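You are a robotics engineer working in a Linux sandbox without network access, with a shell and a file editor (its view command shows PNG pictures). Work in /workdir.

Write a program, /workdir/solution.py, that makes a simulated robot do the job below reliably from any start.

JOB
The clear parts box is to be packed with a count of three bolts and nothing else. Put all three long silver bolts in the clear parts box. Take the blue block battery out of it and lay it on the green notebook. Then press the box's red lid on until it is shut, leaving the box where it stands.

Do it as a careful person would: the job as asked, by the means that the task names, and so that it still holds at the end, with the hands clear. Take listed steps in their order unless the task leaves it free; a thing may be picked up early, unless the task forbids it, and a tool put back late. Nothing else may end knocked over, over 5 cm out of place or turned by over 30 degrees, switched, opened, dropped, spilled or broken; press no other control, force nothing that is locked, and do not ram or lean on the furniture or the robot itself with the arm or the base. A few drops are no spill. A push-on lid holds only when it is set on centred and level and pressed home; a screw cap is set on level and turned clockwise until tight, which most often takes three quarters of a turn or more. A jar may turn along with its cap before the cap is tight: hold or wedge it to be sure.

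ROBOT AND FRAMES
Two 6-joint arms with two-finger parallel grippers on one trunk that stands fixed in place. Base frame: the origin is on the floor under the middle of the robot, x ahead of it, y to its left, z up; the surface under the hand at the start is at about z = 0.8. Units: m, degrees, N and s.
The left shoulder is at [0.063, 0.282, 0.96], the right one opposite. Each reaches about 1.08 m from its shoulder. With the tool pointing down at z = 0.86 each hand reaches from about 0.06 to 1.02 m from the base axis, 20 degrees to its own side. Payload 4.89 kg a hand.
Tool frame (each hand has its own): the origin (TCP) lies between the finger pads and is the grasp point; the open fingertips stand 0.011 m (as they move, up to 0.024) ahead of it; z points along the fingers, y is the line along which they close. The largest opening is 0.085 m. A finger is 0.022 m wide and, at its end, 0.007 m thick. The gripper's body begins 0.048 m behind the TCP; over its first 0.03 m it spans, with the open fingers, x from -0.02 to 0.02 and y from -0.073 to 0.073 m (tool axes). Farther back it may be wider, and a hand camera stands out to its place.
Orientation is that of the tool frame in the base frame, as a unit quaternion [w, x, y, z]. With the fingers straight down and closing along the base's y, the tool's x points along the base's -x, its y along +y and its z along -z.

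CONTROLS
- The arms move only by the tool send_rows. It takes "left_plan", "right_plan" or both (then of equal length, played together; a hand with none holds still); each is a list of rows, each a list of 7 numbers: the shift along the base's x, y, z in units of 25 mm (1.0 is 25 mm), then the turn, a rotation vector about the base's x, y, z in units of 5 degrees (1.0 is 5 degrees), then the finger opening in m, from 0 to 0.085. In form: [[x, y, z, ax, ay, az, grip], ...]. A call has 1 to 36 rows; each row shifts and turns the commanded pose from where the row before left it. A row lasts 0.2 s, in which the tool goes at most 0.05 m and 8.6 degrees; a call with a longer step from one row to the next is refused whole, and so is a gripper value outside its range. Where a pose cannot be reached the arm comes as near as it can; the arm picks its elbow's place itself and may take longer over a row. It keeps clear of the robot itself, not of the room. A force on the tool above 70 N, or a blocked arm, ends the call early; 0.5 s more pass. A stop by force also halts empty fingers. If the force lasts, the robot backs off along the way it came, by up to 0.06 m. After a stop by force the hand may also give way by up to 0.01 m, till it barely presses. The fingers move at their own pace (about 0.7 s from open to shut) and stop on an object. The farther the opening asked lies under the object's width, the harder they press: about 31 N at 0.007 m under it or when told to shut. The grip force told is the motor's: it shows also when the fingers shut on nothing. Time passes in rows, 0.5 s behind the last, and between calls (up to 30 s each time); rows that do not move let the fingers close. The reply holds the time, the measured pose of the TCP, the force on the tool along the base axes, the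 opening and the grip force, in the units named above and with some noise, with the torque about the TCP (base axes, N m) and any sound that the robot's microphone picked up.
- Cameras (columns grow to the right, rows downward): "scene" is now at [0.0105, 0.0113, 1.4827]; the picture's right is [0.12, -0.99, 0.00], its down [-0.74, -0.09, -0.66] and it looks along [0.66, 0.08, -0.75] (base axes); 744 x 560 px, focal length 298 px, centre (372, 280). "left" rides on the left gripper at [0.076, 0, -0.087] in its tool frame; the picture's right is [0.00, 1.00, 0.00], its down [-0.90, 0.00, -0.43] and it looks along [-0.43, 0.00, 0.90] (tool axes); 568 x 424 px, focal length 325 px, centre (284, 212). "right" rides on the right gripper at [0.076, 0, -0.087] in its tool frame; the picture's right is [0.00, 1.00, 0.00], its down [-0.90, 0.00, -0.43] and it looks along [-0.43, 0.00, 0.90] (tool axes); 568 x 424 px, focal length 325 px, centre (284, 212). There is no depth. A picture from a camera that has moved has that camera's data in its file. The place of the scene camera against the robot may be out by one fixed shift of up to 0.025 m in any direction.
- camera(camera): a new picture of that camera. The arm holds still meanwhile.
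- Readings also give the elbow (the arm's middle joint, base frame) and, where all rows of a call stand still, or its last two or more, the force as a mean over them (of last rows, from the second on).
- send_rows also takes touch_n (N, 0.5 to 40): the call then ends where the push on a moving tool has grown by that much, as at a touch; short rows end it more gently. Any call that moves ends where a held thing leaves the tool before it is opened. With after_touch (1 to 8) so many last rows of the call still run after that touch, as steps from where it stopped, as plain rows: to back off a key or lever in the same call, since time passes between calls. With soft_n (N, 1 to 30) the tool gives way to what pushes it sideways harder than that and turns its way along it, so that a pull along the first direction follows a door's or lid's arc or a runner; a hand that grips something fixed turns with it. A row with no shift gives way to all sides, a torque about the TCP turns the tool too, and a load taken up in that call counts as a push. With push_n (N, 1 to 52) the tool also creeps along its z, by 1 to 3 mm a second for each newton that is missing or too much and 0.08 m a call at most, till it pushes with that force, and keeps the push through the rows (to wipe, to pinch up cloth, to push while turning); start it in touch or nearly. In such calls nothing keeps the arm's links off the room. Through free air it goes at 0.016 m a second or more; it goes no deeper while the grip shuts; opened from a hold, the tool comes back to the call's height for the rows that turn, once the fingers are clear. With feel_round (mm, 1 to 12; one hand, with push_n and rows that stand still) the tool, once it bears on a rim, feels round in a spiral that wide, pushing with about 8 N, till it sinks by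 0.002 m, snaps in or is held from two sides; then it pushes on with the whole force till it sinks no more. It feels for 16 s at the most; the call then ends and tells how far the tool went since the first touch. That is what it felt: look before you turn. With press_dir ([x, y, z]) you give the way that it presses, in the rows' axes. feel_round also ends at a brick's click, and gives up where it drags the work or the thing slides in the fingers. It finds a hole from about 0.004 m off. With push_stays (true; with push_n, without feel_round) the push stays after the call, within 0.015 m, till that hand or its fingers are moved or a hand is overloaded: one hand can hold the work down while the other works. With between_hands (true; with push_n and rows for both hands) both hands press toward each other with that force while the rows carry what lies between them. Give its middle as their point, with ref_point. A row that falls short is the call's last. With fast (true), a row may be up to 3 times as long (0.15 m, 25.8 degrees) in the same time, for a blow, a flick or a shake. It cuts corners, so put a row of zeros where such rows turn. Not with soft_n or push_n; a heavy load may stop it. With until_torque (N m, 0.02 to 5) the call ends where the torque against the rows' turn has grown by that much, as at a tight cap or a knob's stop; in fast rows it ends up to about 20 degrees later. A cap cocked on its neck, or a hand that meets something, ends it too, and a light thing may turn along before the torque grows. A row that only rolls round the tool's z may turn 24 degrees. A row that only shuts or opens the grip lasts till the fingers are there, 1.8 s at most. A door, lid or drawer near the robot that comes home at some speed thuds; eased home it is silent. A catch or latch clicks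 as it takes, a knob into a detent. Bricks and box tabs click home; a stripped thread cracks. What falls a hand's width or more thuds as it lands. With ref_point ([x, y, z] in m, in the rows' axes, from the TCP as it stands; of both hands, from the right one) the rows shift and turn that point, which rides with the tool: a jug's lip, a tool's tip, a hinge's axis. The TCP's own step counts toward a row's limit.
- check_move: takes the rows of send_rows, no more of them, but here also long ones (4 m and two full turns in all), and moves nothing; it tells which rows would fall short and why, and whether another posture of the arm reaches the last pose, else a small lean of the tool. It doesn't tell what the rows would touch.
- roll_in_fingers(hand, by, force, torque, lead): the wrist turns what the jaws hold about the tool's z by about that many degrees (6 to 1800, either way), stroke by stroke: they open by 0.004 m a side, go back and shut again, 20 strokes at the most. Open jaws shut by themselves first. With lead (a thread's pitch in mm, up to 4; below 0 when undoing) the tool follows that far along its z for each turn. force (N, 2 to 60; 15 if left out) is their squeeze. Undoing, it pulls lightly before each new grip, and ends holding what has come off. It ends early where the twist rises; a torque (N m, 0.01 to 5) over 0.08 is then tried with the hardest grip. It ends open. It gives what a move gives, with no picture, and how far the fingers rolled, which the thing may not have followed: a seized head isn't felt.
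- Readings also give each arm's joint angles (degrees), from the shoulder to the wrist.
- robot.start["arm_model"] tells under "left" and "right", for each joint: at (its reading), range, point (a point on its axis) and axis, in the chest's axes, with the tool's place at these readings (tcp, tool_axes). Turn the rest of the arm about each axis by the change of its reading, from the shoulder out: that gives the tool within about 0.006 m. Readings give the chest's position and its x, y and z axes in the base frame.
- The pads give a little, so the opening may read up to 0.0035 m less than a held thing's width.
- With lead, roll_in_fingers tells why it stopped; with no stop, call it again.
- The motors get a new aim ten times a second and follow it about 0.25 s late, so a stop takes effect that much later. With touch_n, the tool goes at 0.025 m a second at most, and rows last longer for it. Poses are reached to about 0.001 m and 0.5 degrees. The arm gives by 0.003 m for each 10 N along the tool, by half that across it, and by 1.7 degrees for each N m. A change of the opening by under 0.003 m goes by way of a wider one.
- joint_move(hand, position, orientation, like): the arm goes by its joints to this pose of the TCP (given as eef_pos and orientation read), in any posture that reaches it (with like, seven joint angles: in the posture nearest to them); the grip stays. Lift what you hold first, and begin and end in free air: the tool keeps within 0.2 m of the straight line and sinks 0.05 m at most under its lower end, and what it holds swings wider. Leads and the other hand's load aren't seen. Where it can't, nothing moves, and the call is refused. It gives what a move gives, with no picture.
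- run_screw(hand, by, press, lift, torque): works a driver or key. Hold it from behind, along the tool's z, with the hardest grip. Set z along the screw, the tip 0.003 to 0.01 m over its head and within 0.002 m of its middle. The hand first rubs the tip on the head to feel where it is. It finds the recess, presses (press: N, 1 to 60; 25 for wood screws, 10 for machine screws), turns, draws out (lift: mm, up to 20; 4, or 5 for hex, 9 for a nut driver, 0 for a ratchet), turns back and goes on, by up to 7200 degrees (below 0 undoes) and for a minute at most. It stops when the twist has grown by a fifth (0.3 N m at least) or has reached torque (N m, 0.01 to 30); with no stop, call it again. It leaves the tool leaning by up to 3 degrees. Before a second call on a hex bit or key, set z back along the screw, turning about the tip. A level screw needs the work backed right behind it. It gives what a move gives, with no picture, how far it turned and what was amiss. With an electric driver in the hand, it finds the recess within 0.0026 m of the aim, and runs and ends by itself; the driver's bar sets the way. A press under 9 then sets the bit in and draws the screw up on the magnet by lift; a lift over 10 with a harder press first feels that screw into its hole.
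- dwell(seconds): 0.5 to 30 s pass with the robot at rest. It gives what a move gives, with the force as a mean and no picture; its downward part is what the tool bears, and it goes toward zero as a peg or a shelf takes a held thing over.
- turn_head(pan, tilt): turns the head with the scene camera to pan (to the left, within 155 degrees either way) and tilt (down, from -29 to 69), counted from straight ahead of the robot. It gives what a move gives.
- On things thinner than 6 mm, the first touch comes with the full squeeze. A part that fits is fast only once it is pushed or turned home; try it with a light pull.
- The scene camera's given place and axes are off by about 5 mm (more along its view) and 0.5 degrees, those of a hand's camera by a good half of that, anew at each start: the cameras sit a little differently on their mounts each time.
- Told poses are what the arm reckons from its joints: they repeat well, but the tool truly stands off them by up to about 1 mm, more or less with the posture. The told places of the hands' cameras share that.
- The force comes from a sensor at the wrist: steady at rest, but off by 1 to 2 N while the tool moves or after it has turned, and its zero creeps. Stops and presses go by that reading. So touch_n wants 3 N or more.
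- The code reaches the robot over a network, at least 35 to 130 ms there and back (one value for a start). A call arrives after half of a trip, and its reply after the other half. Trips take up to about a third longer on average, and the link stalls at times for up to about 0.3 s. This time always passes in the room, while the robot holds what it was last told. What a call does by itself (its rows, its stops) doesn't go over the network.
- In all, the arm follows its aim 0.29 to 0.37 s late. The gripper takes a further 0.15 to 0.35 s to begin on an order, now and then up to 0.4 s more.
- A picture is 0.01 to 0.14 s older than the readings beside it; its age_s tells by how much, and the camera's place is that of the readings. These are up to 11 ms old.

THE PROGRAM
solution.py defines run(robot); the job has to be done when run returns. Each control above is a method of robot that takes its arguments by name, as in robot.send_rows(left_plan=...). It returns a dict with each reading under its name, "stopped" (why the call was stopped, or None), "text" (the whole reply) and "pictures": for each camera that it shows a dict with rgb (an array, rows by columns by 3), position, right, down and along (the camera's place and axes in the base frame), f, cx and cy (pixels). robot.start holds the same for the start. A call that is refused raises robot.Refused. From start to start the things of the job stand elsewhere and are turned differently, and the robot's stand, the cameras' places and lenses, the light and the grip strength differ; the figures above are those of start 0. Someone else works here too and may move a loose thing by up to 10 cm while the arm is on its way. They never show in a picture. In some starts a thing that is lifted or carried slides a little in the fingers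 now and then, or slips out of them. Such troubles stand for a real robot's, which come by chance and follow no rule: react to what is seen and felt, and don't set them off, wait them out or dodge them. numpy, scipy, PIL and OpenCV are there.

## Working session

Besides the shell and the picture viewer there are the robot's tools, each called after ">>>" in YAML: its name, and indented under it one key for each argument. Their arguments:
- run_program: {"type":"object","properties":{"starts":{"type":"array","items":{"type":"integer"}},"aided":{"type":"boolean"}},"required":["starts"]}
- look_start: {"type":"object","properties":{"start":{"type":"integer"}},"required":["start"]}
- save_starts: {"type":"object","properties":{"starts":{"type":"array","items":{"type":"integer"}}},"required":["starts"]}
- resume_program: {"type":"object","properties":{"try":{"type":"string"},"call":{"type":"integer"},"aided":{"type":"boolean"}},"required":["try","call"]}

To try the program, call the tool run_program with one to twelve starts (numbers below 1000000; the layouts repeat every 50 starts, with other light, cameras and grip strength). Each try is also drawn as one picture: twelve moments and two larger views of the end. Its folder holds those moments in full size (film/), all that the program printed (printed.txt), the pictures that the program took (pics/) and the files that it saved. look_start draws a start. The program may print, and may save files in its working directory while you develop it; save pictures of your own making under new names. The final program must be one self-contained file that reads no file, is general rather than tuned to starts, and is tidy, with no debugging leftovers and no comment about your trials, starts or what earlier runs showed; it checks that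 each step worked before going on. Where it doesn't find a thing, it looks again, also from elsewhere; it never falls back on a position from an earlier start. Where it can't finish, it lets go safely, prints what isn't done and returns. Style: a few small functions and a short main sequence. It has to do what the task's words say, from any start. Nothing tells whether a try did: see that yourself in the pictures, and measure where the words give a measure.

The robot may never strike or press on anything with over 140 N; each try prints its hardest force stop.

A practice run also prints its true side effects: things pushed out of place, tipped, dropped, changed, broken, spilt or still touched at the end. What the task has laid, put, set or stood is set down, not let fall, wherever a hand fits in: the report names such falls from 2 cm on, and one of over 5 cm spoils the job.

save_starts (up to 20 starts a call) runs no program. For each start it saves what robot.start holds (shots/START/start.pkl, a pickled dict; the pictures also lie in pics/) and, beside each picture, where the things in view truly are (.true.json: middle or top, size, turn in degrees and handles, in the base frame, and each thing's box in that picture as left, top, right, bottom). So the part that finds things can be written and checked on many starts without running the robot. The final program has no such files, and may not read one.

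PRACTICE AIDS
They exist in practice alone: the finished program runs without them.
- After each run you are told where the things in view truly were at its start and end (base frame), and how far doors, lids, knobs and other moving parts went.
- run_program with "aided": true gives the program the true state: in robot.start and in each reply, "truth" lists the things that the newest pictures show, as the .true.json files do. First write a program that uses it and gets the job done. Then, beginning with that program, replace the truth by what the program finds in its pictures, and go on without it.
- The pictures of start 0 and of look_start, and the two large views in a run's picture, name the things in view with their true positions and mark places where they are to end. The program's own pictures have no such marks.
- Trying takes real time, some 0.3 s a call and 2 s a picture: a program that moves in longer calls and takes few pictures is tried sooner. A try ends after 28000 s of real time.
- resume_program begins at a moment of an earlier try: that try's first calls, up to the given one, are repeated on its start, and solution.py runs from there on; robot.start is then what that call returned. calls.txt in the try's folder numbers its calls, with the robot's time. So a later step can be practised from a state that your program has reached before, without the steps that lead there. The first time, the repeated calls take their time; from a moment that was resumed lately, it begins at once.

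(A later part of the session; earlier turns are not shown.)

```bash
cd /workdir && cat core.py
```

```text
"""Pack three bolts into the clear parts box, lay its battery on the notebook and press its lid shut.

Poses are 4 x 4 frames in the base frame. The left hand works; the right one stands aside.
"""
from itertools import product

import cv2
import numpy as np
from numpy.linalg import inv, norm
from scipy import ndimage
from scipy.optimize import least_squares
from scipy.spatial.transform import Rotation

TABLE = 0.8
TRAVEL = TABLE + 0.11  # height of the TCP at which the fingers clear the box
OPEN = 0.085
BOLTS = 3
# Each body is a stack of rounded rectangles from the bottom up: length, width, corner radius, height.
BODIES = {
    "box": [(0.14, 0.07, 0.018, 0), (0.1625, 0.0908, 0.0265, 0.0595)],
    "lid": [(0.1698, 0.0978, 0.03, 0.01), (0.1698, 0.0978, 0.03, 0.0235), (0.1668, 0.0948, 0.0285, 0.027)],
    "notebook": [(0.15, 0.21, 0.002, 0.013)],
    "standing battery": [(0.026, 0.0175, 0.002, 0), (0.026, 0.0175, 0.002, 0.044)],
    "flat battery": [(0.044, 0.026, 0.002, 0), (0.044, 0.026, 0.002, 0.0175)],
    "edgewise battery": [(0.044, 0.0175, 0.002, 0), (0.044, 0.0175, 0.002, 0.026)],
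}
COLOURS = {"lid": (1, -1, 0), "notebook": (-1, 2, -1), "battery": (-1, 0, 1)}
BOX_FLOOR, RIM = 0.004, 0.0603
LID_RESTING = 0.0425  # height of the lid's tabs over the table when it is set on; pressed home it is 2 mm lower
# What a fit may change: x, y, z (mm), yaw, pitch, roll (degrees) of the thing, then of the camera on its mount.
ON_TABLE, ANY_POSE, MOUNT = [0, 1, 3], [0, 1, 2, 3, 4, 5], [6, 7, 8, 9, 10, 11]
STIFFNESS = np.repeat([0.05, 0.1, 0.5, 10], 3)


class Trouble(Exception):
    """A step cannot be finished."""


# Geometry

def pose(xyz=(0, 0, 0), yaw=0, pitch=0, roll=0):
    frame = np.eye(4)
    frame[:3, :3] = Rotation.from_euler("ZYX", [yaw, pitch, roll], degrees=True).as_matrix()
    frame[:3, 3] = xyz
    return frame


def tool(xyz, heading=0, lean=0):
    """A hand pointing down with its camera opposite the heading; lean swings the fingertips toward the heading."""
    return pose(xyz, heading, 180 - lean)


def raised(frame, by):
    return pose((0, 0, by)) @ frame


def place(frame, points):
    return np.asarray(points) @ frame[:3, :3].T + frame[:3, 3]


def apart(a, b):
    return norm((a - b)[:2, 3])


def yaw_of(frame, near=0):
    """The direction of the frame's x axis, or its reverse if that is closer to near."""
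    return (np.degrees(np.arctan2(frame[1, 0], frame[0, 0])) - near + 90) % 180 - 90 + near


def tilt_of(frame):
    return np.degrees(np.arccos(min(abs(frame[2, 2]), 1)))


def outward(frame):
    """The same symmetric thing with its x axis pointing away from the robot."""
    return frame if frame[:2, 0] @ frame[:2, 3] > 0 else frame @ pose(yaw=180)


def heading_and_tilt(frame):
    """A hand's orientation in terms that can be interpolated without winding the wrist past its stop."""
    turn = Rotation.from_matrix(frame[:3, :3] * [-1, 1, -1])
    heading = (2 * np.degrees(np.arctan2(*turn.as_quat()[2:])) + 200) % 360 - 200
    return np.r_[heading, (turn * Rotation.from_euler("z", -heading, degrees=True)).as_rotvec(degrees=True)]


def corners(body):
    angles = np.radians(np.add.outer([0, 90, 180, 270], np.linspace(0.01, 89.99, 7)).ravel())
    ways = np.c_[np.cos(angles), np.sin(angles)]
    return np.vstack([np.c_[np.sign(ways) * [length / 2 - radius, width / 2 - radius] + ways * radius, [z] * len(ways)]
                      for length, width, radius, z in body])


def beside(things, name, points):
    """How far points lie outside a thing's side wall (negative within it)."""
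    x, y, z = place(inv(things[name]), points).T
    *sizes, heights = np.transpose(BODIES[name])
    length, width, radius = (np.interp(z, heights, size) for size in sizes)
    over = np.array([abs(x) - length / 2, abs(y) - width / 2]) + radius
    return norm(np.maximum(over, 0), axis=0) + np.minimum(over.max(0), 0) - radius


def top(things, name):
    return things[name][2, 3] + BODIES[name][-1][3]


def grounded(things, frame):
    """The frame moved down onto the surface under it."""
    for name in ("lid", "notebook"):
        if beside(things, name, frame[:3, 3]) < 0:
            return raised(frame, top(things, name) - frame[2, 3])
    return raised(frame, TABLE + BOX_FLOOR * (beside(things, "box", frame[:3, 3]) < 0) - frame[2, 3])


def fingertips(opening):
    """The middle between the fingertips in the tool frame."""
    return pose((0, 0, np.interp(opening, [0, 0.02, 0.045, 0.065, OPEN], [0.024, 0.0236, 0.0215, 0.0175, 0.011])))


def finger(opening, side):
    """Points on one finger and its links, in the tool frame."""
    back = np.linspace(0, 0.1, 21)
    half = np.interp(back, [0.03, 0.042, 0.085, 0.09], [0.011, 0.02, 0.02, 0.038])
    outer = np.interp(back, [0.02, 0.037, 0.048, 0.087], [*(opening / 2 + np.array([0.008, 0.016, 0.031])), 0.068])
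    points = [np.c_[x * half, side * (opening / 2 + y * (outer - opening / 2)), -back]
              for x, y in product((-1, 0, 1), (0, 0.5, 1))]
    return place(fingertips(opening), np.vstack(points))


def fingers(grip, opening):
    return place(grip, np.vstack([finger(opening, side) for side in (-1, 1)]))


def room(things, grip, opening):
    """The least distance between the fingers and the things that stand around a grip."""
    points, gaps = fingers(grip, opening), [1]
    for name in ("box", "notebook", "lid"):
        side, above = beside(things, name, points), points[:, 2] - top(things, name)
        if name == "box" and beside(things, name, (grip @ fingertips(opening))[:3, 3]) < 0:
            side = -side - 0.004
        if above.min() < -0.003:
            gaps.append(np.maximum(side, above).min())
    return min(gaps)


# Seeing

class Picture:
    def __init__(self, shot, mount=np.eye(4)):
        self.rgb = np.float32(shot["rgb"])
        self.told = pose(shot["position"])
        self.told[:3, :3] = np.c_[shot["right"], shot["down"], shot["along"]]
        self.frame = self.told @ mount
        self.focal, self.middle = shot["f"], np.array([shot["cx"], shot["cy"]]) - 0.5
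        pale = self.rgb.min(2)
        self.white = np.median(self.rgb[pale >= np.percentile(pale, 85)], axis=0)

    def project(self, points, shift=np.eye(4)):
        seen = place(inv(self.frame @ shift), points)
        return self.middle + self.focal * seen[..., :2] / np.maximum(seen[..., 2:], 0.01)

    def sample(self, pixels):
        """Colours at a grid of pixels; NaN where the picture shows nothing."""
        return cv2.remap(self.rgb, np.float32(pixels), None, cv2.INTER_LINEAR, borderValue=[np.nan] * 3)

    def flat(self, plane, half, cell):
        """A true-to-scale view of a square on a plane, and the place of each of its cells."""
        steps = np.arange(-round(half / cell), round(half / cell) + 1) * cell
        points = place(plane, np.dstack(np.meshgrid(steps, steps, 0)))
        return self.sample(self.project(points)), points

    def tint(self, colours, name):
        """A value that is higher on the thing than around it. The clear box only dims a pale ground."""
        if name == "box":
            return np.where((colours > 0.5 * self.white).all(-1), -colours.sum(-1), np.nan)
        return np.maximum(colours @ np.float32(COLOURS[name.split()[-1]]), 0)


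def match(picture, name, guess, half, cell):
    """Slide and turn a thing's outline around a guess: the share of it that lies on edges at best, and where."""
    shape = corners(BODIES[name])
    plane = pose((*guess[:2, 3], place(guess, shape)[:, 2].max()))
    size = int(1.6 * norm(shape, axis=1).max() / cell)
    view, points = picture.flat(plane, half + size * cell, cell)
    down, right = np.nan_to_num(np.gradient(cv2.GaussianBlur(picture.tint(view, name), (3, 3), 1)))
    steep = np.hypot(down, right) + 3
    flux = -np.gradient(down / steep, axis=0) - np.gradient(right / steep, axis=1)
    eye, best = place(inv(plane), picture.frame[:3, 3]), (0, guess)
    for yaw in range(0, 180, 5):
        turned = pose(yaw=yaw) @ inv(plane) @ guess
        rays = place(turned, shape) - eye
        outline = cv2.convexHull(np.int32(np.round((eye - rays * eye[2] / rays[:, 2:])[:, :2] / cell + size)))
        kernel = cv2.fillConvexPoly(np.zeros((2 * size + 1,) * 2, np.float32), outline, 1 / cv2.arcLength(outline, True))
        _, score, _, (column, row) = cv2.minMaxLoc(cv2.filter2D(flux, -1, kernel)[size:-size, size:-size])
        if score > best[0]:
            best = score, pose(points[row + size, column + size]) @ turned
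    return best


def best_match(picture, name, guesses, half, cell=0.004):
    return max((match(picture, name, guess, half, cell) for guess in guesses), key=lambda found: found[0])


def edges(picture, name, frame, reach):
    """Points on a thing's outline, their normals in the picture, the outermost edge along each, and how many show."""
    shape = corners(BODIES[name])
    pixels = picture.project(place(frame, shape))
    hull = cv2.convexHull(np.float32(pixels), returnPoints=False).ravel()
    hull = np.r_[hull, hull[0]]
    sides = np.diff(pixels[hull], axis=0)
    way = np.r_[0, np.cumsum(norm(sides, axis=1))]
    stations = np.linspace(0, way[-1], 240, endpoint=False)
    points = np.transpose([np.interp(stations, way, axis) for axis in shape[hull].T])
    normals = (sides[:, ::-1] * [1, -1] / np.diff(way)[:, None])[np.digitize(stations, way) - 1]
    lines = picture.project(place(frame, points))[:, None] - normals[:, None] * np.arange(-reach, reach, 0.2)[:, None]
    rise = ndimage.gaussian_filter1d(picture.tint(picture.sample(lines), name), 4, order=1, truncate=2.5)
    shown = np.isfinite(rise[:, rise.shape[1] // 2])
    rise = np.nan_to_num(rise)
    peaks = (rise == ndimage.maximum_filter1d(rise, 11)) & (rise > np.maximum(0.4 * rise.max(1, keepdims=True), 0.8))
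    found = shown & peaks.any(1)
    return points[found], normals[found], lines[found, peaks[found].argmax(1)], shown.sum()


def fit(pictures, name, frame, free, reaches=(16, 8, 4, 4)):
    """Pull a thing's outline onto the edges in the pictures: the share of it that then agrees, and its pose."""
    def changes(values):
        change = np.zeros(12)
        change[free] = values
        return [pose(part[:3] / 1000, *part[3:]) for part in (change[:6], change[6:])]

    def misfits(values):
        thing, camera = changes(values)
        errors = [np.sum((picture.project(place(frame @ thing, points), camera) - found) * normals, 1)
                  for picture, (points, normals, found, _) in zip(pictures, outlines)]
        return np.r_[values * STIFFNESS[free], np.arcsinh(np.concatenate(errors) * 4 / reach)]

    for reach in reaches:
        outlines = [edges(picture, name, frame, reach) for picture in pictures]
        result = least_squares(misfits, np.zeros(len(free)), method="lm")
        thing, camera = changes(result.x)
        frame = frame @ thing
        for picture in pictures:
            picture.frame = picture.frame @ camera
    return np.sum(abs(result.fun[len(free):]) < 1.2) / sum(max(outline[3], 40) for outline in outlines), frame


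def ridges(looks, axis):
    """From 0 to 1: how much each cell differs alike from both of its neighbours 4 cells away."""
    contrast = (looks - np.roll(looks, 4, axis)) * (looks - np.roll(looks, -4, axis))
    height = np.sqrt(np.maximum(contrast @ np.ones(3, np.float32), 0))
    return height / (height + 0.08)


def both_ways(values, distance, axis):
    return np.array([np.roll(values, distance, axis), np.roll(values, -distance, axis)])


def bolt_scores(view, white):
    """For a millimetre grid: how well a grey shank fits along the rows, and how much it all looks like a bolt."""
    hidden = cv2.dilate(np.float32(np.isnan(view[..., 0])), np.ones((9, 9)))
    view = np.log((np.nan_to_num(view) + 15) / (white + 15)) @ np.float32([[1 / 3] * 3, [2, -2, 0], [1.2, 1.2, -2.4]]).T
    looks = cv2.blur(view, (5, 1))
    along, across = ridges(looks, 0), ridges(cv2.blur(view, (1, 2)), 1)
    silver = along * (looks[..., 0] > -1) * (np.hypot(looks[..., 1], looks[..., 2]) < 0.4) * (1 - hidden)
    shank = (cv2.erode(cv2.dilate(silver, np.ones((3, 1))), np.ones((1, 33))) + cv2.blur(silver, (43, 3))) / 2
    head = both_ways(cv2.dilate(cv2.blur(across, (3, 7)), np.ones((3, 7))), 19, 1).max(0)
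    lines = cv2.erode(cv2.dilate(np.maximum(along, hidden), np.ones((3, 1))), np.ones((1, 11)))
    too_long = both_ways(cv2.dilate(lines, np.ones((13, 1))), 31, 1).max(0)
    bristles = both_ways(cv2.blur(lines, (33, 7)), 12, 0).mean(0)
    letters = 1.8 * cv2.blur(across, (29, 13))
    return shank, 0.7 * shank + 0.3 * head - 0.7 * np.max([too_long, bristles, letters], axis=0) ** 2


def find_bolts(picture, near, half, least=0.5):
    """The bolts that a picture shows within half of a place on the ground, the clearest first."""
    bars = []
    for yaw in range(0, 180, 4):
        view, points = picture.flat(raised(pose(near[:3, 3], yaw), 0.003), half + 0.04, 0.001)
        shank, score = bolt_scores(view, picture.white)
        peaks = (shank > 0.4) & (shank == cv2.dilate(shank, np.ones((5, 21))))
        bars += [(*values, pose(point, yaw)) for *values, point in zip(shank[peaks], score[peaks], points[peaks])]
    distinct = []
    for _, score, bar in sorted(bars, key=lambda found: -found[0]):
        if all(norm(place(inv(other), bar[:3, 3]) / [0.03, 0.006, 1]) > 1 for _, other in distinct):
            distinct.append((score, bar))
    distinct.sort(key=lambda found: -found[0])
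    return [bar for score, bar in distinct if score > least and apart(bar, near) < half]


# Moving

class Hand:
    def __init__(self, robot, side):
        self.robot, self.side, self.reply = robot, side, robot.start
        self.opening, self.aloft, self.mount, self.misses = OPEN, True, np.eye(4), []

    def frame(self):
        frame = pose(self.reply[self.side + "_eef_pos"])
        frame[:3, :3] = Rotation.from_quat(np.roll(self.reply[self.side + "_orientation"], -1)).as_matrix()
        return frame

    def gap(self):
        return self.reply[self.side + "_finger_gap"]

    def holds(self):
        return self.opening == 0 and self.gap() > 0.002

    def rows(self, goals, step, turn_step):
        rows = []
        for a, b in zip([self.frame(), *goals], goals):
            shift, first, last = b[:3, 3] - a[:3, 3], heading_and_tilt(a), heading_and_tilt(b)
            count = int(max(norm(shift) / step, norm(last - first) / turn_step)) + 1
            way = np.linspace(first, last, count + 1)
            turns = Rotation.from_rotvec(way[:, 1:], degrees=True) * Rotation.from_euler("z", way[:, :1], degrees=True)
            rows += [np.r_[shift / count / 0.025, turn / 5, self.opening].tolist()
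                     for turn in (turns[1:] * turns[:-1].inv()).as_rotvec(degrees=True)]
        return rows

    def reaches(self, goal):
        try:
            return "short" not in self.robot.check_move(**{self.side + "_plan": self.rows(self.way(goal), 1, 60)})["text"]
< truncated lines 322-403 >
...s = [pose((x, y, TABLE)) for x, y in product(np.arange(0.4, 1.1, 0.2), np.arange(-0.5, 0.6, 0.2))]
    for pan in (0, -25, 25):
        robot.turn_head(pan=pan, tilt=42)
        score, frame = best_match(Picture(robot.camera(camera="scene")["pictures"]["scene"]), name, guesses, 0.1)
        if score > 0.68:
            return frame
    raise Trouble(f"the {name} is not to be seen")


def locate(hand, things, name, height, heading=135):
    """Measure a thing from straight above, following it if it has moved; gives the picture."""
    for _ in range(5):
        picture = hand.view(things[name], height, heading)
        lifts, free = ((0, 0.02, 0.045), ANY_POSE) if name == "lid" else ((0,), ON_TABLE)
        score, frame = best_match(picture, name, [pose((*things[name][:2, 3], TABLE + lift)) for lift in lifts], 0.15)
        if score < 0.45:
            hand.travel(tool((0.5, 0.35, 1.15)))
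            things[name] = spot(hand.robot, name)
            continue
        centred = apart(frame, things[name]) < 0.025
        things[name] = outward(fit([picture], name, frame, free)[1])
        if centred:
            return picture
    raise Trouble(f"the {name} could not be measured")


def survey(hand, things):
    """Find the things, and learn from three views of the lid how the camera truly sits on the hand."""
    Hand(hand.robot, "right").travel(tool((0.35, -0.55, 1.1)))
    hand.travel(tool((0.5, 0.35, 1.15)))
    things.update({name: spot(hand.robot, name) for name in ("box", "notebook", "lid")})
    for _ in range(4):
        pictures = [locate(hand, things, "lid", *view) for view in ((0.3, -135), (0.23, 20), (0.26, 110))]
        agreement, things["lid"] = fit(pictures, "lid", pose((*things["lid"][:2, 3], TABLE), yaw_of(things["lid"])), ON_TABLE + MOUNT)
        if agreement > 0.85:
            hand.mount = inv(pictures[0].told) @ pictures[0].frame
            return
    raise Trouble("the views of the lid do not agree")


# The bolts

def loose_bolts(things, picture, near, half):
    bolts = find_bolts(picture, grounded(things, near), half)
    return [grounded(things, bolt) for bolt in bolts if beside(things, "box", bolt[:3, 3]) > 0]


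def next_bolt(hand, things, all_around):
    """A bolt outside the box, confirmed from close by: on the notebook first, then all around it and the box."""
    def views():
        yield locate(hand, things, "notebook", 0.34, 110), things["notebook"]
        middle = pose((things["notebook"] + things["box"])[:3, 3] / 2, yaw_of(things["box"]))
        for (y, heading), x in product(((0, 135), (-0.1, 45), (0.07, 90)), (0, 0.12, -0.12, 0.24, -0.24)):
            if all_around:
                near = middle @ pose((x, y, 0))
                yield hand.view(near, 0.27, heading), near

    def misses(bolt):
        return sum(apart(bolt, miss) < 0.016 for miss in hand.misses)

    for picture, near in views():
        for bolt in sorted(loose_bolts(things, picture, near, 0.16), key=misses):
            confirmed = misses(bolt) < 8 and loose_bolts(things, hand.view(bolt, 0.22, 110), bolt, 0.03)
            if confirmed:
                return min(confirmed, key=lambda seen: apart(seen, bolt))
    return None


def bolt_grips(bolt):
    """Across the shank if there is room, else askew, else end to end."""
    styles = ((0, 0.02), (0, 0.012), (35, 0.032), (-35, 0.032), (90, 0.06))
    for lean, (skew, opening), shift, flip in product((0, -9, 9, -25, 25), styles, (0, 0.008, -0.008), (0, -180)):
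        tips = tool(bolt[:3, 3], yaw_of(bolt @ pose(yaw=skew), 60) + flip, lean) @ pose((shift, 0, 0))
        lowest = place(tips, [[-0.011, 0, 0], [0.011, 0, 0]])[:, 2].min()
        if bolt[2, 3] - lowest < 0.002:
            yield raised(tips, bolt[2, 3] - lowest) @ inv(fingertips(opening)), opening


def pick_bolt(hand, things, bolt):
    """Feel for the ground beside the bolt and pinch it. Where room is tight, the fingers come and go sideways."""
    grip, hand.opening = choose_grip(hand, things, bolt_grips(bolt))
    way = [grip]
    if room(things, grip, hand.opening) < 0.012:
        asides = [pose(0.018 * pose(yaw=yaw)[:3, 0]) @ grip for yaw in range(0, 360, 30)]
        aside = max(asides, key=lambda entry: room(things, entry, hand.opening))
        way = [aside, 1.1 * grip - 0.1 * aside, grip]
    hand.hover(way[0])
    if not hand.feel(*(raised(point, 0.008) for point in way), step=0.005, force=6):
        hand.feel(raised(grip, -0.016), step=0.002)
    return hand.seize(grip, 0.002) and hand.move(raised(way[0], 0.01)) and hand.hover(way[0]) and hand.holds()


def put_bolt(hand, things, slot):
    """Lower the held bolt to the box's floor beside the battery; False if it was lost on the way."""
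    for _ in range(3):
        release = things["box"] @ tool((slot, 0, BOX_FLOOR + 0.01), 90, -20) @ inv(fingertips(0))
        if not hand.hover(release) or not hand.holds():
            break
        if fit([hand.look()], "box", things["box"], ON_TABLE, (8, 4))[0] > 0.75:
            hand.feel(release, step=0.005)
            return hand.frame()[2, 3] < TABLE + RIM
        locate(hand, things, "box", 0.3)
    return False


def lay_aside(hand, things):
    """Set a bolt that is held end to end on the notebook, where it can be taken across."""
    goal = pose((*(things["notebook"] - hand.frame())[:2, 3], 0)) @ hand.frame()
    if hand.move(goal):
        hand.feel(raised(goal, TABLE - goal[2, 3]), step=0.005)


def box_floor(hand, things):
    """How far each millimetre of the box's floor stands out from its surroundings; infinite at the battery."""
    picture = locate(hand, things, "box", 0.24)
    view = np.nan_to_num(picture.flat(raised(things["box"], BOX_FLOOR + 0.003), 0.082, 0.001)[0][40:-40])
    view = cv2.GaussianBlur(view, (0, 0), 0.8)
    shade, blue = np.log(view.mean(2) + 15), picture.tint(view, "battery")
    battery = cv2.dilate(blue, np.ones((11, 11))) > np.median(blue) + 25
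    return np.where(battery, np.inf, abs(shade - ndimage.median_filter(shade, 21)))


def pack_bolts(hand, things):
    """Bolts that slip into the box on the way are counted from the change on its floor."""
    locate(hand, things, "box", 0.3)
    floor, put, slipped_in = box_floor(hand, things), 0, 0
    for _ in range(24):
        bolt = next_bolt(hand, things, all_around=put + slipped_in < BOLTS) if put < BOLTS else None
        if bolt is None:
            break
        held = pick_bolt(hand, things, bolt)
        if held and hand.gap() > 0.02:
            held = lay_aside(hand, things)
        delivered = bool(held) and put_bolt(hand, things, 0.018 - 0.004 * put)
        hand.let_go()
        before, floor = floor, box_floor(hand, things)
        new_area = np.sum(np.isfinite(floor) & (floor > cv2.dilate(before, None) + 0.06))
        put, slipped_in = put + delivered, slipped_in + (new_area > 45 and not delivered)
        log("CHANGE", delivered, new_area)
    if bolt is not None or put + slipped_in < BOLTS:
        raise Trouble(f"only {put + slipped_in} of the {BOLTS} bolts are in the box")


# The battery

def battery_in(picture, guess):
    """How well the battery's best fitting body (standing or lying) agrees with the picture, its pose and that body."""
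    found = [(0, guess, None)]
    for body in (name for name in BODIES if "battery" in name):
        score, frame = match(picture, body, guess, 0.16, 0.0015)
        if score > 0.55:
            agreement, frame = fit([picture], body, frame, ON_TABLE, (8, 6, 4))
            found.append((score + agreement, outward(frame), body))
    return max(found, key=lambda option: option[0])


def find_battery(hand, things, near):
    for battery in (near, things["box"], things["notebook"], (things["box"] + things["notebook"]) / 2):
        for height in (0.28, 0.22, 0.22):
            guess = grounded(things, pose((*battery[:2, 3], TABLE)))
            _, battery, body = battery_in(hand.view(guess, height), guess)
            if body is None:
                break
            if apart(battery, guess) < 0.015:
                return body, battery
    raise Trouble("the battery is not to be seen")


def battery_grips(body, battery):
    """A standing battery is taken aslant, so that the hand can tip it flat; a lying one from above."""
    length, width, _, height = BODIES[body][-1]
    standing = body == "standing battery"
    turns = [[0], [28], (-90, 90, 0, 180)] if standing else [(0, -15, 15), (0, -15, 15), (0, 180, 90, -90)]
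    for roll, lean, yaw in product(*turns):
        span = length if yaw % 180 else width
        tips = battery @ pose(yaw=yaw) @ tool((-0.003 * standing, 0, height - 0.012), 0, lean) @ pose(roll=roll)
        grip, opening = tips @ inv(fingertips(span)), 1.2 * span + 0.006
        yield raised(grip, max(battery[2, 3] - fingers(grip, opening)[:, 2].min(), 0)), opening


def lay_battery(hand, things, body, battery):
    """Carry the battery to the notebook, no higher than need be, and lay it down; False if it was missed or lost."""
    grip, hand.opening = choose_grip(hand, things, battery_grips(body, battery))
    hand.hover(grip)
    hand.feel(grip, step=0.005)
    if not hand.seize(grip, 0.014):
        return False
    half = BODIES[body][-1][3] / 2
    middle, target = place(battery, (0, 0, half)), place(things["notebook"], (0, 0, 0.022))
    line = np.linspace((*middle[:2], TABLE + RIM), (*target[:2], TABLE + RIM), 12)
    line[beside(things, "box", line) < 0.033, 2] += half + 0.01
    goal = tool(target, 100, -62 if body == "standing battery" else 0) @ pose(-place(inv(hand.frame()), middle))
    lifted, *way = [pose(point - middle) @ hand.frame() for point in line]
    carried = hand.move(lifted) and hand.move(*way, raised(goal, 0.025)) and hand.holds()
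    return carried and hand.feel(raised(goal, -0.012)) and hand.holds()


def move_battery(hand, things, laid=False):
    near = things["notebook" if laid else "box"]
    for _ in range(8):
        locate(hand, things, "notebook" if laid else "box", 0.33)
        body, battery = find_battery(hand, things, near)
        if laid and body != "standing battery" and beside(things, "notebook", battery[:3, 3]) < -0.02:
            return
        laid, near = lay_battery(hand, things, body, battery), hand.frame()
        hand.let_go()
    raise Trouble("the battery does not lie on the notebook")


# The lid

# In the lid's frame: the fingers pinch the side edges of one end tab, the hand leaning back for reach.
TAB_GRIP = tool((-0.082, 0, 0.006), 180, -12) @ pose((-0.011, 0, 0)) @ inv(fingertips(0.05))
# The lid's way onto the rim: x, y, depth (mm), pitch, roll. The near tab and then one long side dip
# first and are drawn against the wall, which centres the lid on the box before it goes level.
SEATING = [(-3, 0, -9, -3, 0), (-3, 0, 0, -3, 0), (3, 0, 0, -3, 0), (3, 0, 5, 0, 0), (2, -3, 5, 0, 4),
           (2, -3, 10, 0, 4), (2, 3, 10, 0, 4), (2, 3, 14, 0, 0), (0, 0, 14, 0, 0), (0, 0, 22, 0, 0)]


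def pick_lid(hand, things):
    """Pinch the lid by an end tab; False if it has moved meanwhile or was missed."""
    grips = [(things["lid"] @ pose(yaw=yaw) @ TAB_GRIP, 0.065) for yaw in (0, 180)]
    grip, hand.opening = choose_grip(hand, things, grips)
    hand.hover(grip)
    agreement, lid = fit([hand.look()], "lid", grip @ inv(TAB_GRIP), ON_TABLE)
    if agreement < 0.7:
        return False
    hand.feel(lid @ raised(TAB_GRIP, 0.03), step=0.005)
    hand.feel(lid @ TAB_GRIP)
    for opening in (0.056, 0.052):
        hand.grip(opening)
    return hand.seize(grip, 0.047) and hand.gap() < 0.053


def carry_lid(hand, held, goals):
    """Bring the lid to each goal, measuring after each how it sits in the tool frame; None if it is lost."""
    for goal in goals:
        if held is None or not hand.move(goal @ inv(held), step=0.025) or hand.gap() < 0.04:
            return None
        agreement, lid = fit([hand.look(blanked=())], "lid", hand.frame() @ held, ANY_POSE, (40, 30, 16, 8, 4, 4))
        if agreement > 0.6:
            held = inv(hand.frame()) @ lid
    return held


def seated(things, lid):
    on_box = inv(things["box"]) @ lid
    return norm(on_box[:2, 3]) < 0.008 and tilt_of(on_box) < 2 and abs(on_box[2, 3] - LID_RESTING) < 0.003


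def set_lid_on(hand, things, rest):
    """Set the held lid on the box, or back at its resting place if it will not seat."""
    rim, lid, held = raised(things["box"], RIM), hand.frame() @ inv(TAB_GRIP), inv(TAB_GRIP)
    near = rim @ pose((-0.2, 0, 0.035))
    way = [raised(lid, max(near[2, 3] - lid[2, 3], 0.04))] + [near] * int(apart(lid, rim) > 0.22)
    for nudged in (rim, rim @ pose((0.0015, 0.001, 0))):
        held, way = carry_lid(hand, held, way + [raised(nudged, 0.03)]), []
        if held is None:
            return
        first, *others = [nudged @ pose((x / 1000, y / 1000, 0), 0, *tilt) @ pose((0, 0, -depth / 1000)) @ inv(held)
                          for x, y, depth, *tilt in SEATING]
        hand.move(first, step=0.005)
        if hand.feel(*others, step=0.0025, force=4) and seated(things, hand.frame() @ held):
            return
    held = carry_lid(hand, held, [raised(rim, 0.03), near, raised(rest, 0.07)])
    if held is not None:
        hand.feel(raised(rest, -0.005) @ inv(held), step=0.005)


def press_lid(hand, things):
    """Press the lid's middle with the shut fingers; True if it snapped."""
    goal = things["lid"] @ tool((0, 0, 0.023), 90, -15) @ pose((-0.011, 0, 0)) @ inv(fingertips(0))
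    hand.opening = 0
    hand.travel(raised(goal, 0.02))
    hand.feel(raised(goal, -0.016), step=0.002, force=35)
    snapped = "snap" in str(hand.reply.get("heard"))
    hand.hover(goal)
    return snapped


def close_box(hand, things):
    rest, snapped, presses = things["lid"], False, 0
    for _ in range(12):
        locate(hand, things, "lid", 0.33, -135)
        if seated(things, things["lid"]):
            if snapped or presses > 1 and things["lid"][2, 3] < TABLE + LID_RESTING - 0.001:
                return
            snapped, presses = press_lid(hand, things), presses + 1
            continue
        if apart(things["lid"], things["box"]) > 0.14:
            locate(hand, things, "box", 0.29, -135)
        if pick_lid(hand, things):
            set_lid_on(hand, things, rest)
            things["lid"] = hand.frame() @ inv(TAB_GRIP)
        hand.let_go()
    raise Trouble("the lid did not snap shut")


STEPS = [("finding the things", survey), ("putting the bolts in the box", pack_bolts),
         ("laying the battery on the notebook", move_battery), ("shutting the lid", close_box),
         ("checking the battery", lambda hand, things: move_battery(hand, things, laid=True))]


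def run(robot):
    hand, things = Hand(robot, "left"), {}
    for number, (_, step) in enumerate(STEPS):
        try:
            step(hand, things)
        except (Trouble, robot.Refused) as trouble:
            print(f"Stopped: {trouble}. Not done: " + ", ".join(name for name, _ in STEPS[number:]) + ".")
            break
    hand.let_go()
```

```bash
cd /workdir && cat dev.py; cat sum.sh; cat det.sh; cat ed.py; ls runs | tail -5
```

```text
# ---- development wrapper ----
import pickle, time, traceback
np.set_printoptions(suppress=True, precision=1, linewidth=220)
def log(*a): print(*a, file=open('log.txt', 'a'))
def fmt(v):
    if isinstance(v, np.ndarray) and v.shape == (4, 4):
        a = heading_and_tilt(v)[:3] if v[2, 2] < -0.2 else Rotation.from_matrix(v[:3, :3]).as_euler('ZYX', degrees=True)
        return '<%.1f %.1f %.1f|%.1f %.1f %.1f>' % (*v[:3, 3] * 1000, *a)
    if isinstance(v, (list, tuple)): return '[' + ' '.join(map(fmt, v)) + ']'
    if isinstance(v, (float, np.floating)): return '%.4g' % v
    if isinstance(v, (Picture, Hand, dict)): return ''
    return str(v)
SHOTS, STATE = [], {'truth': [], 'seen': []}
def traced(name, show=()):
    f = globals()[name]
    def g(*a, **k):
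        r = f(*a, **k); log(name, *[fmt(a[i]) for i in show], '->', fmt(r)); return r
    globals()[name] = g
for n, s in dict(fit=[1], find_bolts=[], choose_grip=[], pick_bolt=[], put_bolt=[], find_battery=[], lay_battery=[], pick_lid=[], carry_lid=[], seated=[1], press_lid=[]).items():
    if n in globals(): traced(n, s)
_move, _grip, _look = Hand.move, Hand.grip, Hand.look
def move(self, *goals, **k):
    ok = _move(self, *goals, **k); r = self.reply; s = r['stopped'] or ''
    log('  t%.0f' % r['clock'], 'feel' if 'touch_n' in k else 'move', fmt(self.frame()), 'err', (self.frame() - goals[-1])[:3, 3] * 1000, 'gap', self.gap(), 'F', np.round(r[self.side + '_force']), 'TOUCH' if 'as was asked' in s else 'SLIP' if 'left the tool' in s else s[:90], r.get('heard') or '')
    return ok
def grip(self, o):
    g = _grip(self, o); log('  grip %.4f ->' % o, g, 'F', np.round(self.reply[self.side + '_force']), self.reply['stopped'] or '', self.reply.get('heard') or ''); return g
def look(self, **k):
    STATE['hand'] = self; p = _look(self, **k)
    SHOTS.append((traceback.extract_stack()[-2].name + '<' + traceback.extract_stack()[-3].name, STATE['shot'], STATE['truth'], self.frame()[:3, 3], self.frame()[:3, :3], self.gap(), self.mount))
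    log('  look #%d' % (len(SHOTS) - 1), SHOTS[-1][0])
    return p
Hand.move, Hand.grip, Hand.look = move, grip, look
class Spy:
    def __init__(s, r): s.r = r
    def __getattr__(s, n): return getattr(s.r, n)
    def camera(s, camera):
        o = s.r.camera(camera=camera); STATE['shot'] = o['pictures'][camera]; STATE['truth'] = o.get('truth') or []
        for t in STATE['truth']:
            if t['name'] in ('lid', 'long bolt', 'block battery', 'notebook', 'clear parts box') and 'yaw' in t:
                k = (t['name'], t['centre'], t['yaw'], t['tilt'])
                if k not in STATE['seen']: STATE['seen'].append(k); log('      TRUE', *k)
        return o
_run = run
def run(robot):
    t0 = time.process_time()
    try: globals().get('experiment', _run)(Spy(robot))
    finally:
        log('cpu', round(time.process_time() - t0), 'shots', len(SHOTS)); pickle.dump(SHOTS, open('shots.pkl', 'wb'))
#!/bin/bash
for d in "$@"; do echo "== $d"; grep -E "^(pick_|put_|lay_|press_|seated|find_batt|CHANGE|cpu|RESULT)|SLIP|stopped" runs/$d/log.txt | sed -E 's/ err .* gap/ gap/; s/_bolt -> True//; s/ -> True/+/; s/ -> False/-/; s/find_battery -> \[(\w+) .*/\1/; s/^seated <\S+ \S+ (\S+)\|.*>/z\1/; s/CHANGE (.)\w+ /\1/; s/\|.*SLIP/> SLIP/' | cut -c1-100 | tr '\n' ';'; echo; cat runs/$d/printed.txt | tail -3; done
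#!/bin/bash
grep -E "choose|TOUCH|grip 0.0000|SLIP|TRUE ($1)|RESULT|CHANGE|^find_batt" | sed -E 's/ err .* gap/ gap/; s/ +/ /g; s/ -?0.0 -?0.0>/>/g; s/\|.*TOUCH/ T/; s/ F \[.*\]//; s/TRUE long bolt/B/; s/TRUE block battery/BAT/; s/TRUE clear parts box/BOX/; s/find_battery ->//; s/ battery//; s/choose_grip ->/G/; s/grip 0.0000 ->/g/' | cut -c1-70 | tr '\n' ';'; echo
import re
class Ed:
    def __init__(s,f='core.py'): s.f=f; s.s=open(f).read()
    def r(s,a,b):
        assert s.s.count(a)==1,(s.s.count(a),a); s.s=s.s.replace(a,b)
    def fn(s,name,new):
        m=re.search(r'^def %s\(.*?(?=\n\n\n|\Z)'%name,s.s,re.S|re.M); s.s=s.s[:m.start()]+new.strip('\n')+s.s[m.end():]
    def __enter__(s): return s
    def __exit__(s,t,*a):
        if t is None: open(s.f,'w').write(s.s)
023_start14
023_start15
024_start15
025_start15
026_start0
```

```bash
cd /workdir && sed -n 318,408p core.py; cat e_bolts.py
```

```text
    def reaches(self, goal):
        try:
            return "short" not in self.robot.check_move(**{self.side + "_plan": self.rows(self.way(goal), 1, 60)})["text"]
        except self.robot.Refused:
            return False

    def move(self, *goals, step=0.035, **options):
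        """Go through the goals in straight lines; False if something stopped the hand."""
        rows, self.aloft = self.rows(goals, step, min(7, 400 * step)), "touch_n" not in options
        for first in range(0, len(rows), 36):
            self.reply = self.robot.send_rows(**{self.side + "_plan": rows[first:first + 36]}, **options)
            if self.reply["stopped"]:
                return False
        return norm((self.frame() - goals[-1])[:3, 3]) < 0.006

    def way(self, goal):
        return [raised(end, TRAVEL - end[2, 3]) for end in (self.frame(), goal) if end[2, 3] < TRAVEL] + [goal]

    def travel(self, goal):
        return self.move(*self.way(goal))

    def hover(self, goal):
        return self.travel(raised(goal, max(TRAVEL - goal[2, 3], 0.04)))

    def feel(self, *goals, step=0.003, force=3):
        """Move gently; True if the hand touched something before the end."""
        return not self.move(*goals, step=step, touch_n=force)

    def grip(self, opening):
        self.opening = min(opening, OPEN)
        self.reply = self.robot.send_rows(**{self.side + "_plan": [[0] * 6 + [self.opening]]})
        return self.gap()

    def seize(self, grip, least):
        """Shut the fingers if they have come near the grip; False, and noted as a miss, if they hold too little."""
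        if self.frame()[2, 3] < grip[2, 3] + 0.009 and self.grip(0) > least:
            return True
        self.misses.append(grip)
        return False

    def let_go(self):
        """Open the fingers and draw back; what is still held in the air is set down first."""
        if self.aloft and self.holds():
            self.feel(raised(self.frame(), TABLE - self.frame()[2, 3]), step=0.005)
        self.grip(self.gap() + 0.008)
        self.hover(self.frame())

    def look(self, blanked=(-1, 1)):
        """A picture from the hand's camera, with the fingers on the given sides blanked out."""
        picture = Picture(self.robot.camera(camera=self.side)["pictures"][self.side], self.mount)
        for side in blanked:
            outline = cv2.convexHull(np.int32(picture.project(place(self.frame(), finger(self.gap(), side)))))
            for thickness in (cv2.FILLED, 12):
                cv2.drawContours(picture.rgb, [outline], 0, [np.nan] * 3, thickness)
        return picture

    def view(self, near, height, heading=135):
        """Look down at a place from a height over the table, as steeply and as near to the heading as the arm can."""
        for slant, turn in product((0, 20, 35), (0, -25, -60, 45, -100, 90, -140, 180)):
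            camera = tool((*near[:2, 3], TABLE), heading + turn, slant) @ pose((0, 0, -height), pitch=15)
            goal = camera @ pose((-0.076, 0, 0.087))
            if self.reaches(goal):
                self.opening = 0 if self.holds() else OPEN
                self.travel(goal)
                break
        return self.look()


def choose_grip(hand, things, grips):
    """Of (grip, opening) pairs in order of preference, the first in reach that has room and has not missed before."""
    def doubt(grip, opening):
        missed = sum(apart(grip, miss) < 0.007 and abs(grip[:3, 0] @ miss[:3, 0]) > 0.9 for miss in hand.misses)
        return 0.01 * missed - min(round(room(things, grip, opening), 3), 0.002)

    for grip, opening in sorted(grips, key=lambda pair: doubt(*pair)):
        if hand.reaches(grip):
            return grip, opening
    raise Trouble("a thing lies out of reach")


# Finding

def spot(robot, name):
    """A thing's rough place, from the head camera."""
    guesses = [pose((x, y, TABLE)) for x, y in product(np.arange(0.4, 1.1, 0.2), np.arange(-0.5, 0.6, 0.2))]
    for pan in (0, -25, 25):
        robot.turn_head(pan=pan, tilt=42)
        score, frame = best_match(Picture(robot.camera(camera="scene")["pictures"]["scene"]), name, guesses, 0.1)
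        if score > 0.68:
            return frame
    raise Trouble(f"the {name} is not to be seen")


def stage(hand, things, spots):
    pic = locate(hand, things, "notebook", 0.34, 110)
    bolts = loose_bolts(things, pic, things["notebook"], 0.16)
    for bolt, (goal, drop) in zip(bolts, spots):
        c = loose_bolts(things, hand.view(bolt, 0.22, 110), bolt, 0.03)
        if c and pick_bolt(hand, things, grounded(things, c[0])):
            g = tool(goal[:3, 3], yaw_of(goal, 60)) @ inv(fingertips(0))
            hand.hover(g); hand.feel(raised(g, drop), step=0.005)
        hand.let_go()
    log('RESULT staged')


def experiment(robot):
    hand, things = Hand(robot, "left"), {}
    survey(hand, things)
    locate(hand, things, "box", 0.3); locate(hand, things, "notebook", 0.34, 110)
    B, L = things["box"], things["lid"]
    N = pose(things["notebook"][:3, 3], yaw_of(things["notebook"] @ pose(yaw=90), 45) if abs(yaw_of(things["notebook"], 45) - 45) > 45 else yaw_of(things["notebook"], 45))
    a, b = (0.105, 0.075) if abs(yaw_of(things["notebook"], 45) - 45) > 45 else (0.075, 0.105)
    CASES = [[(B @ pose((-0.088, 0, 0), 90), 0.06), (N @ pose((0, -b - 0.008, 0)), 0.014), (B @ pose((-0.03, 0.08, 0), 20), 0.002)],
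             [(N @ pose((a + 0.005, 0, 0), 10), 0.016), (N @ pose((0.0, 0.0, 0), 20), 0.014), (N @ pose((0, 0, 0), 80), 0.022)],
             [(L @ pose((0.02, 0, 0), 30), 0.028), (B @ pose((-0.03, -0.052, 0), 0), 0.06), (N @ pose((-a - 0.015, 0.04, 0), 70), 0.014)],
             [(B @ pose((-0.083, 0.01, 0), 50), 0.088), (B @ pose((0.0, 0.062, 0), 0), 0.06), (B @ pose((-0.10, -0.02, 0), 20), 0.088)]]
    stage(hand, things, CASES[[round(robot.start['left_eef_pos'][0], 4) == s for s in KEYS].index(True)])
    try:
        pack_bolts(hand, things)
    except Trouble as t: log('RESULT trouble', t)
    hand.let_go()
KEYS = [0.5063, 0.5287, 0.5174, 0.5702, 0.5151, 0.4948, 0.6082]
```

```bash
cd /workdir && cat core.py dev.py > solution.py && python -c "import ast;ast.parse(open('solution.py').read())"
```

```text
(no output)
```

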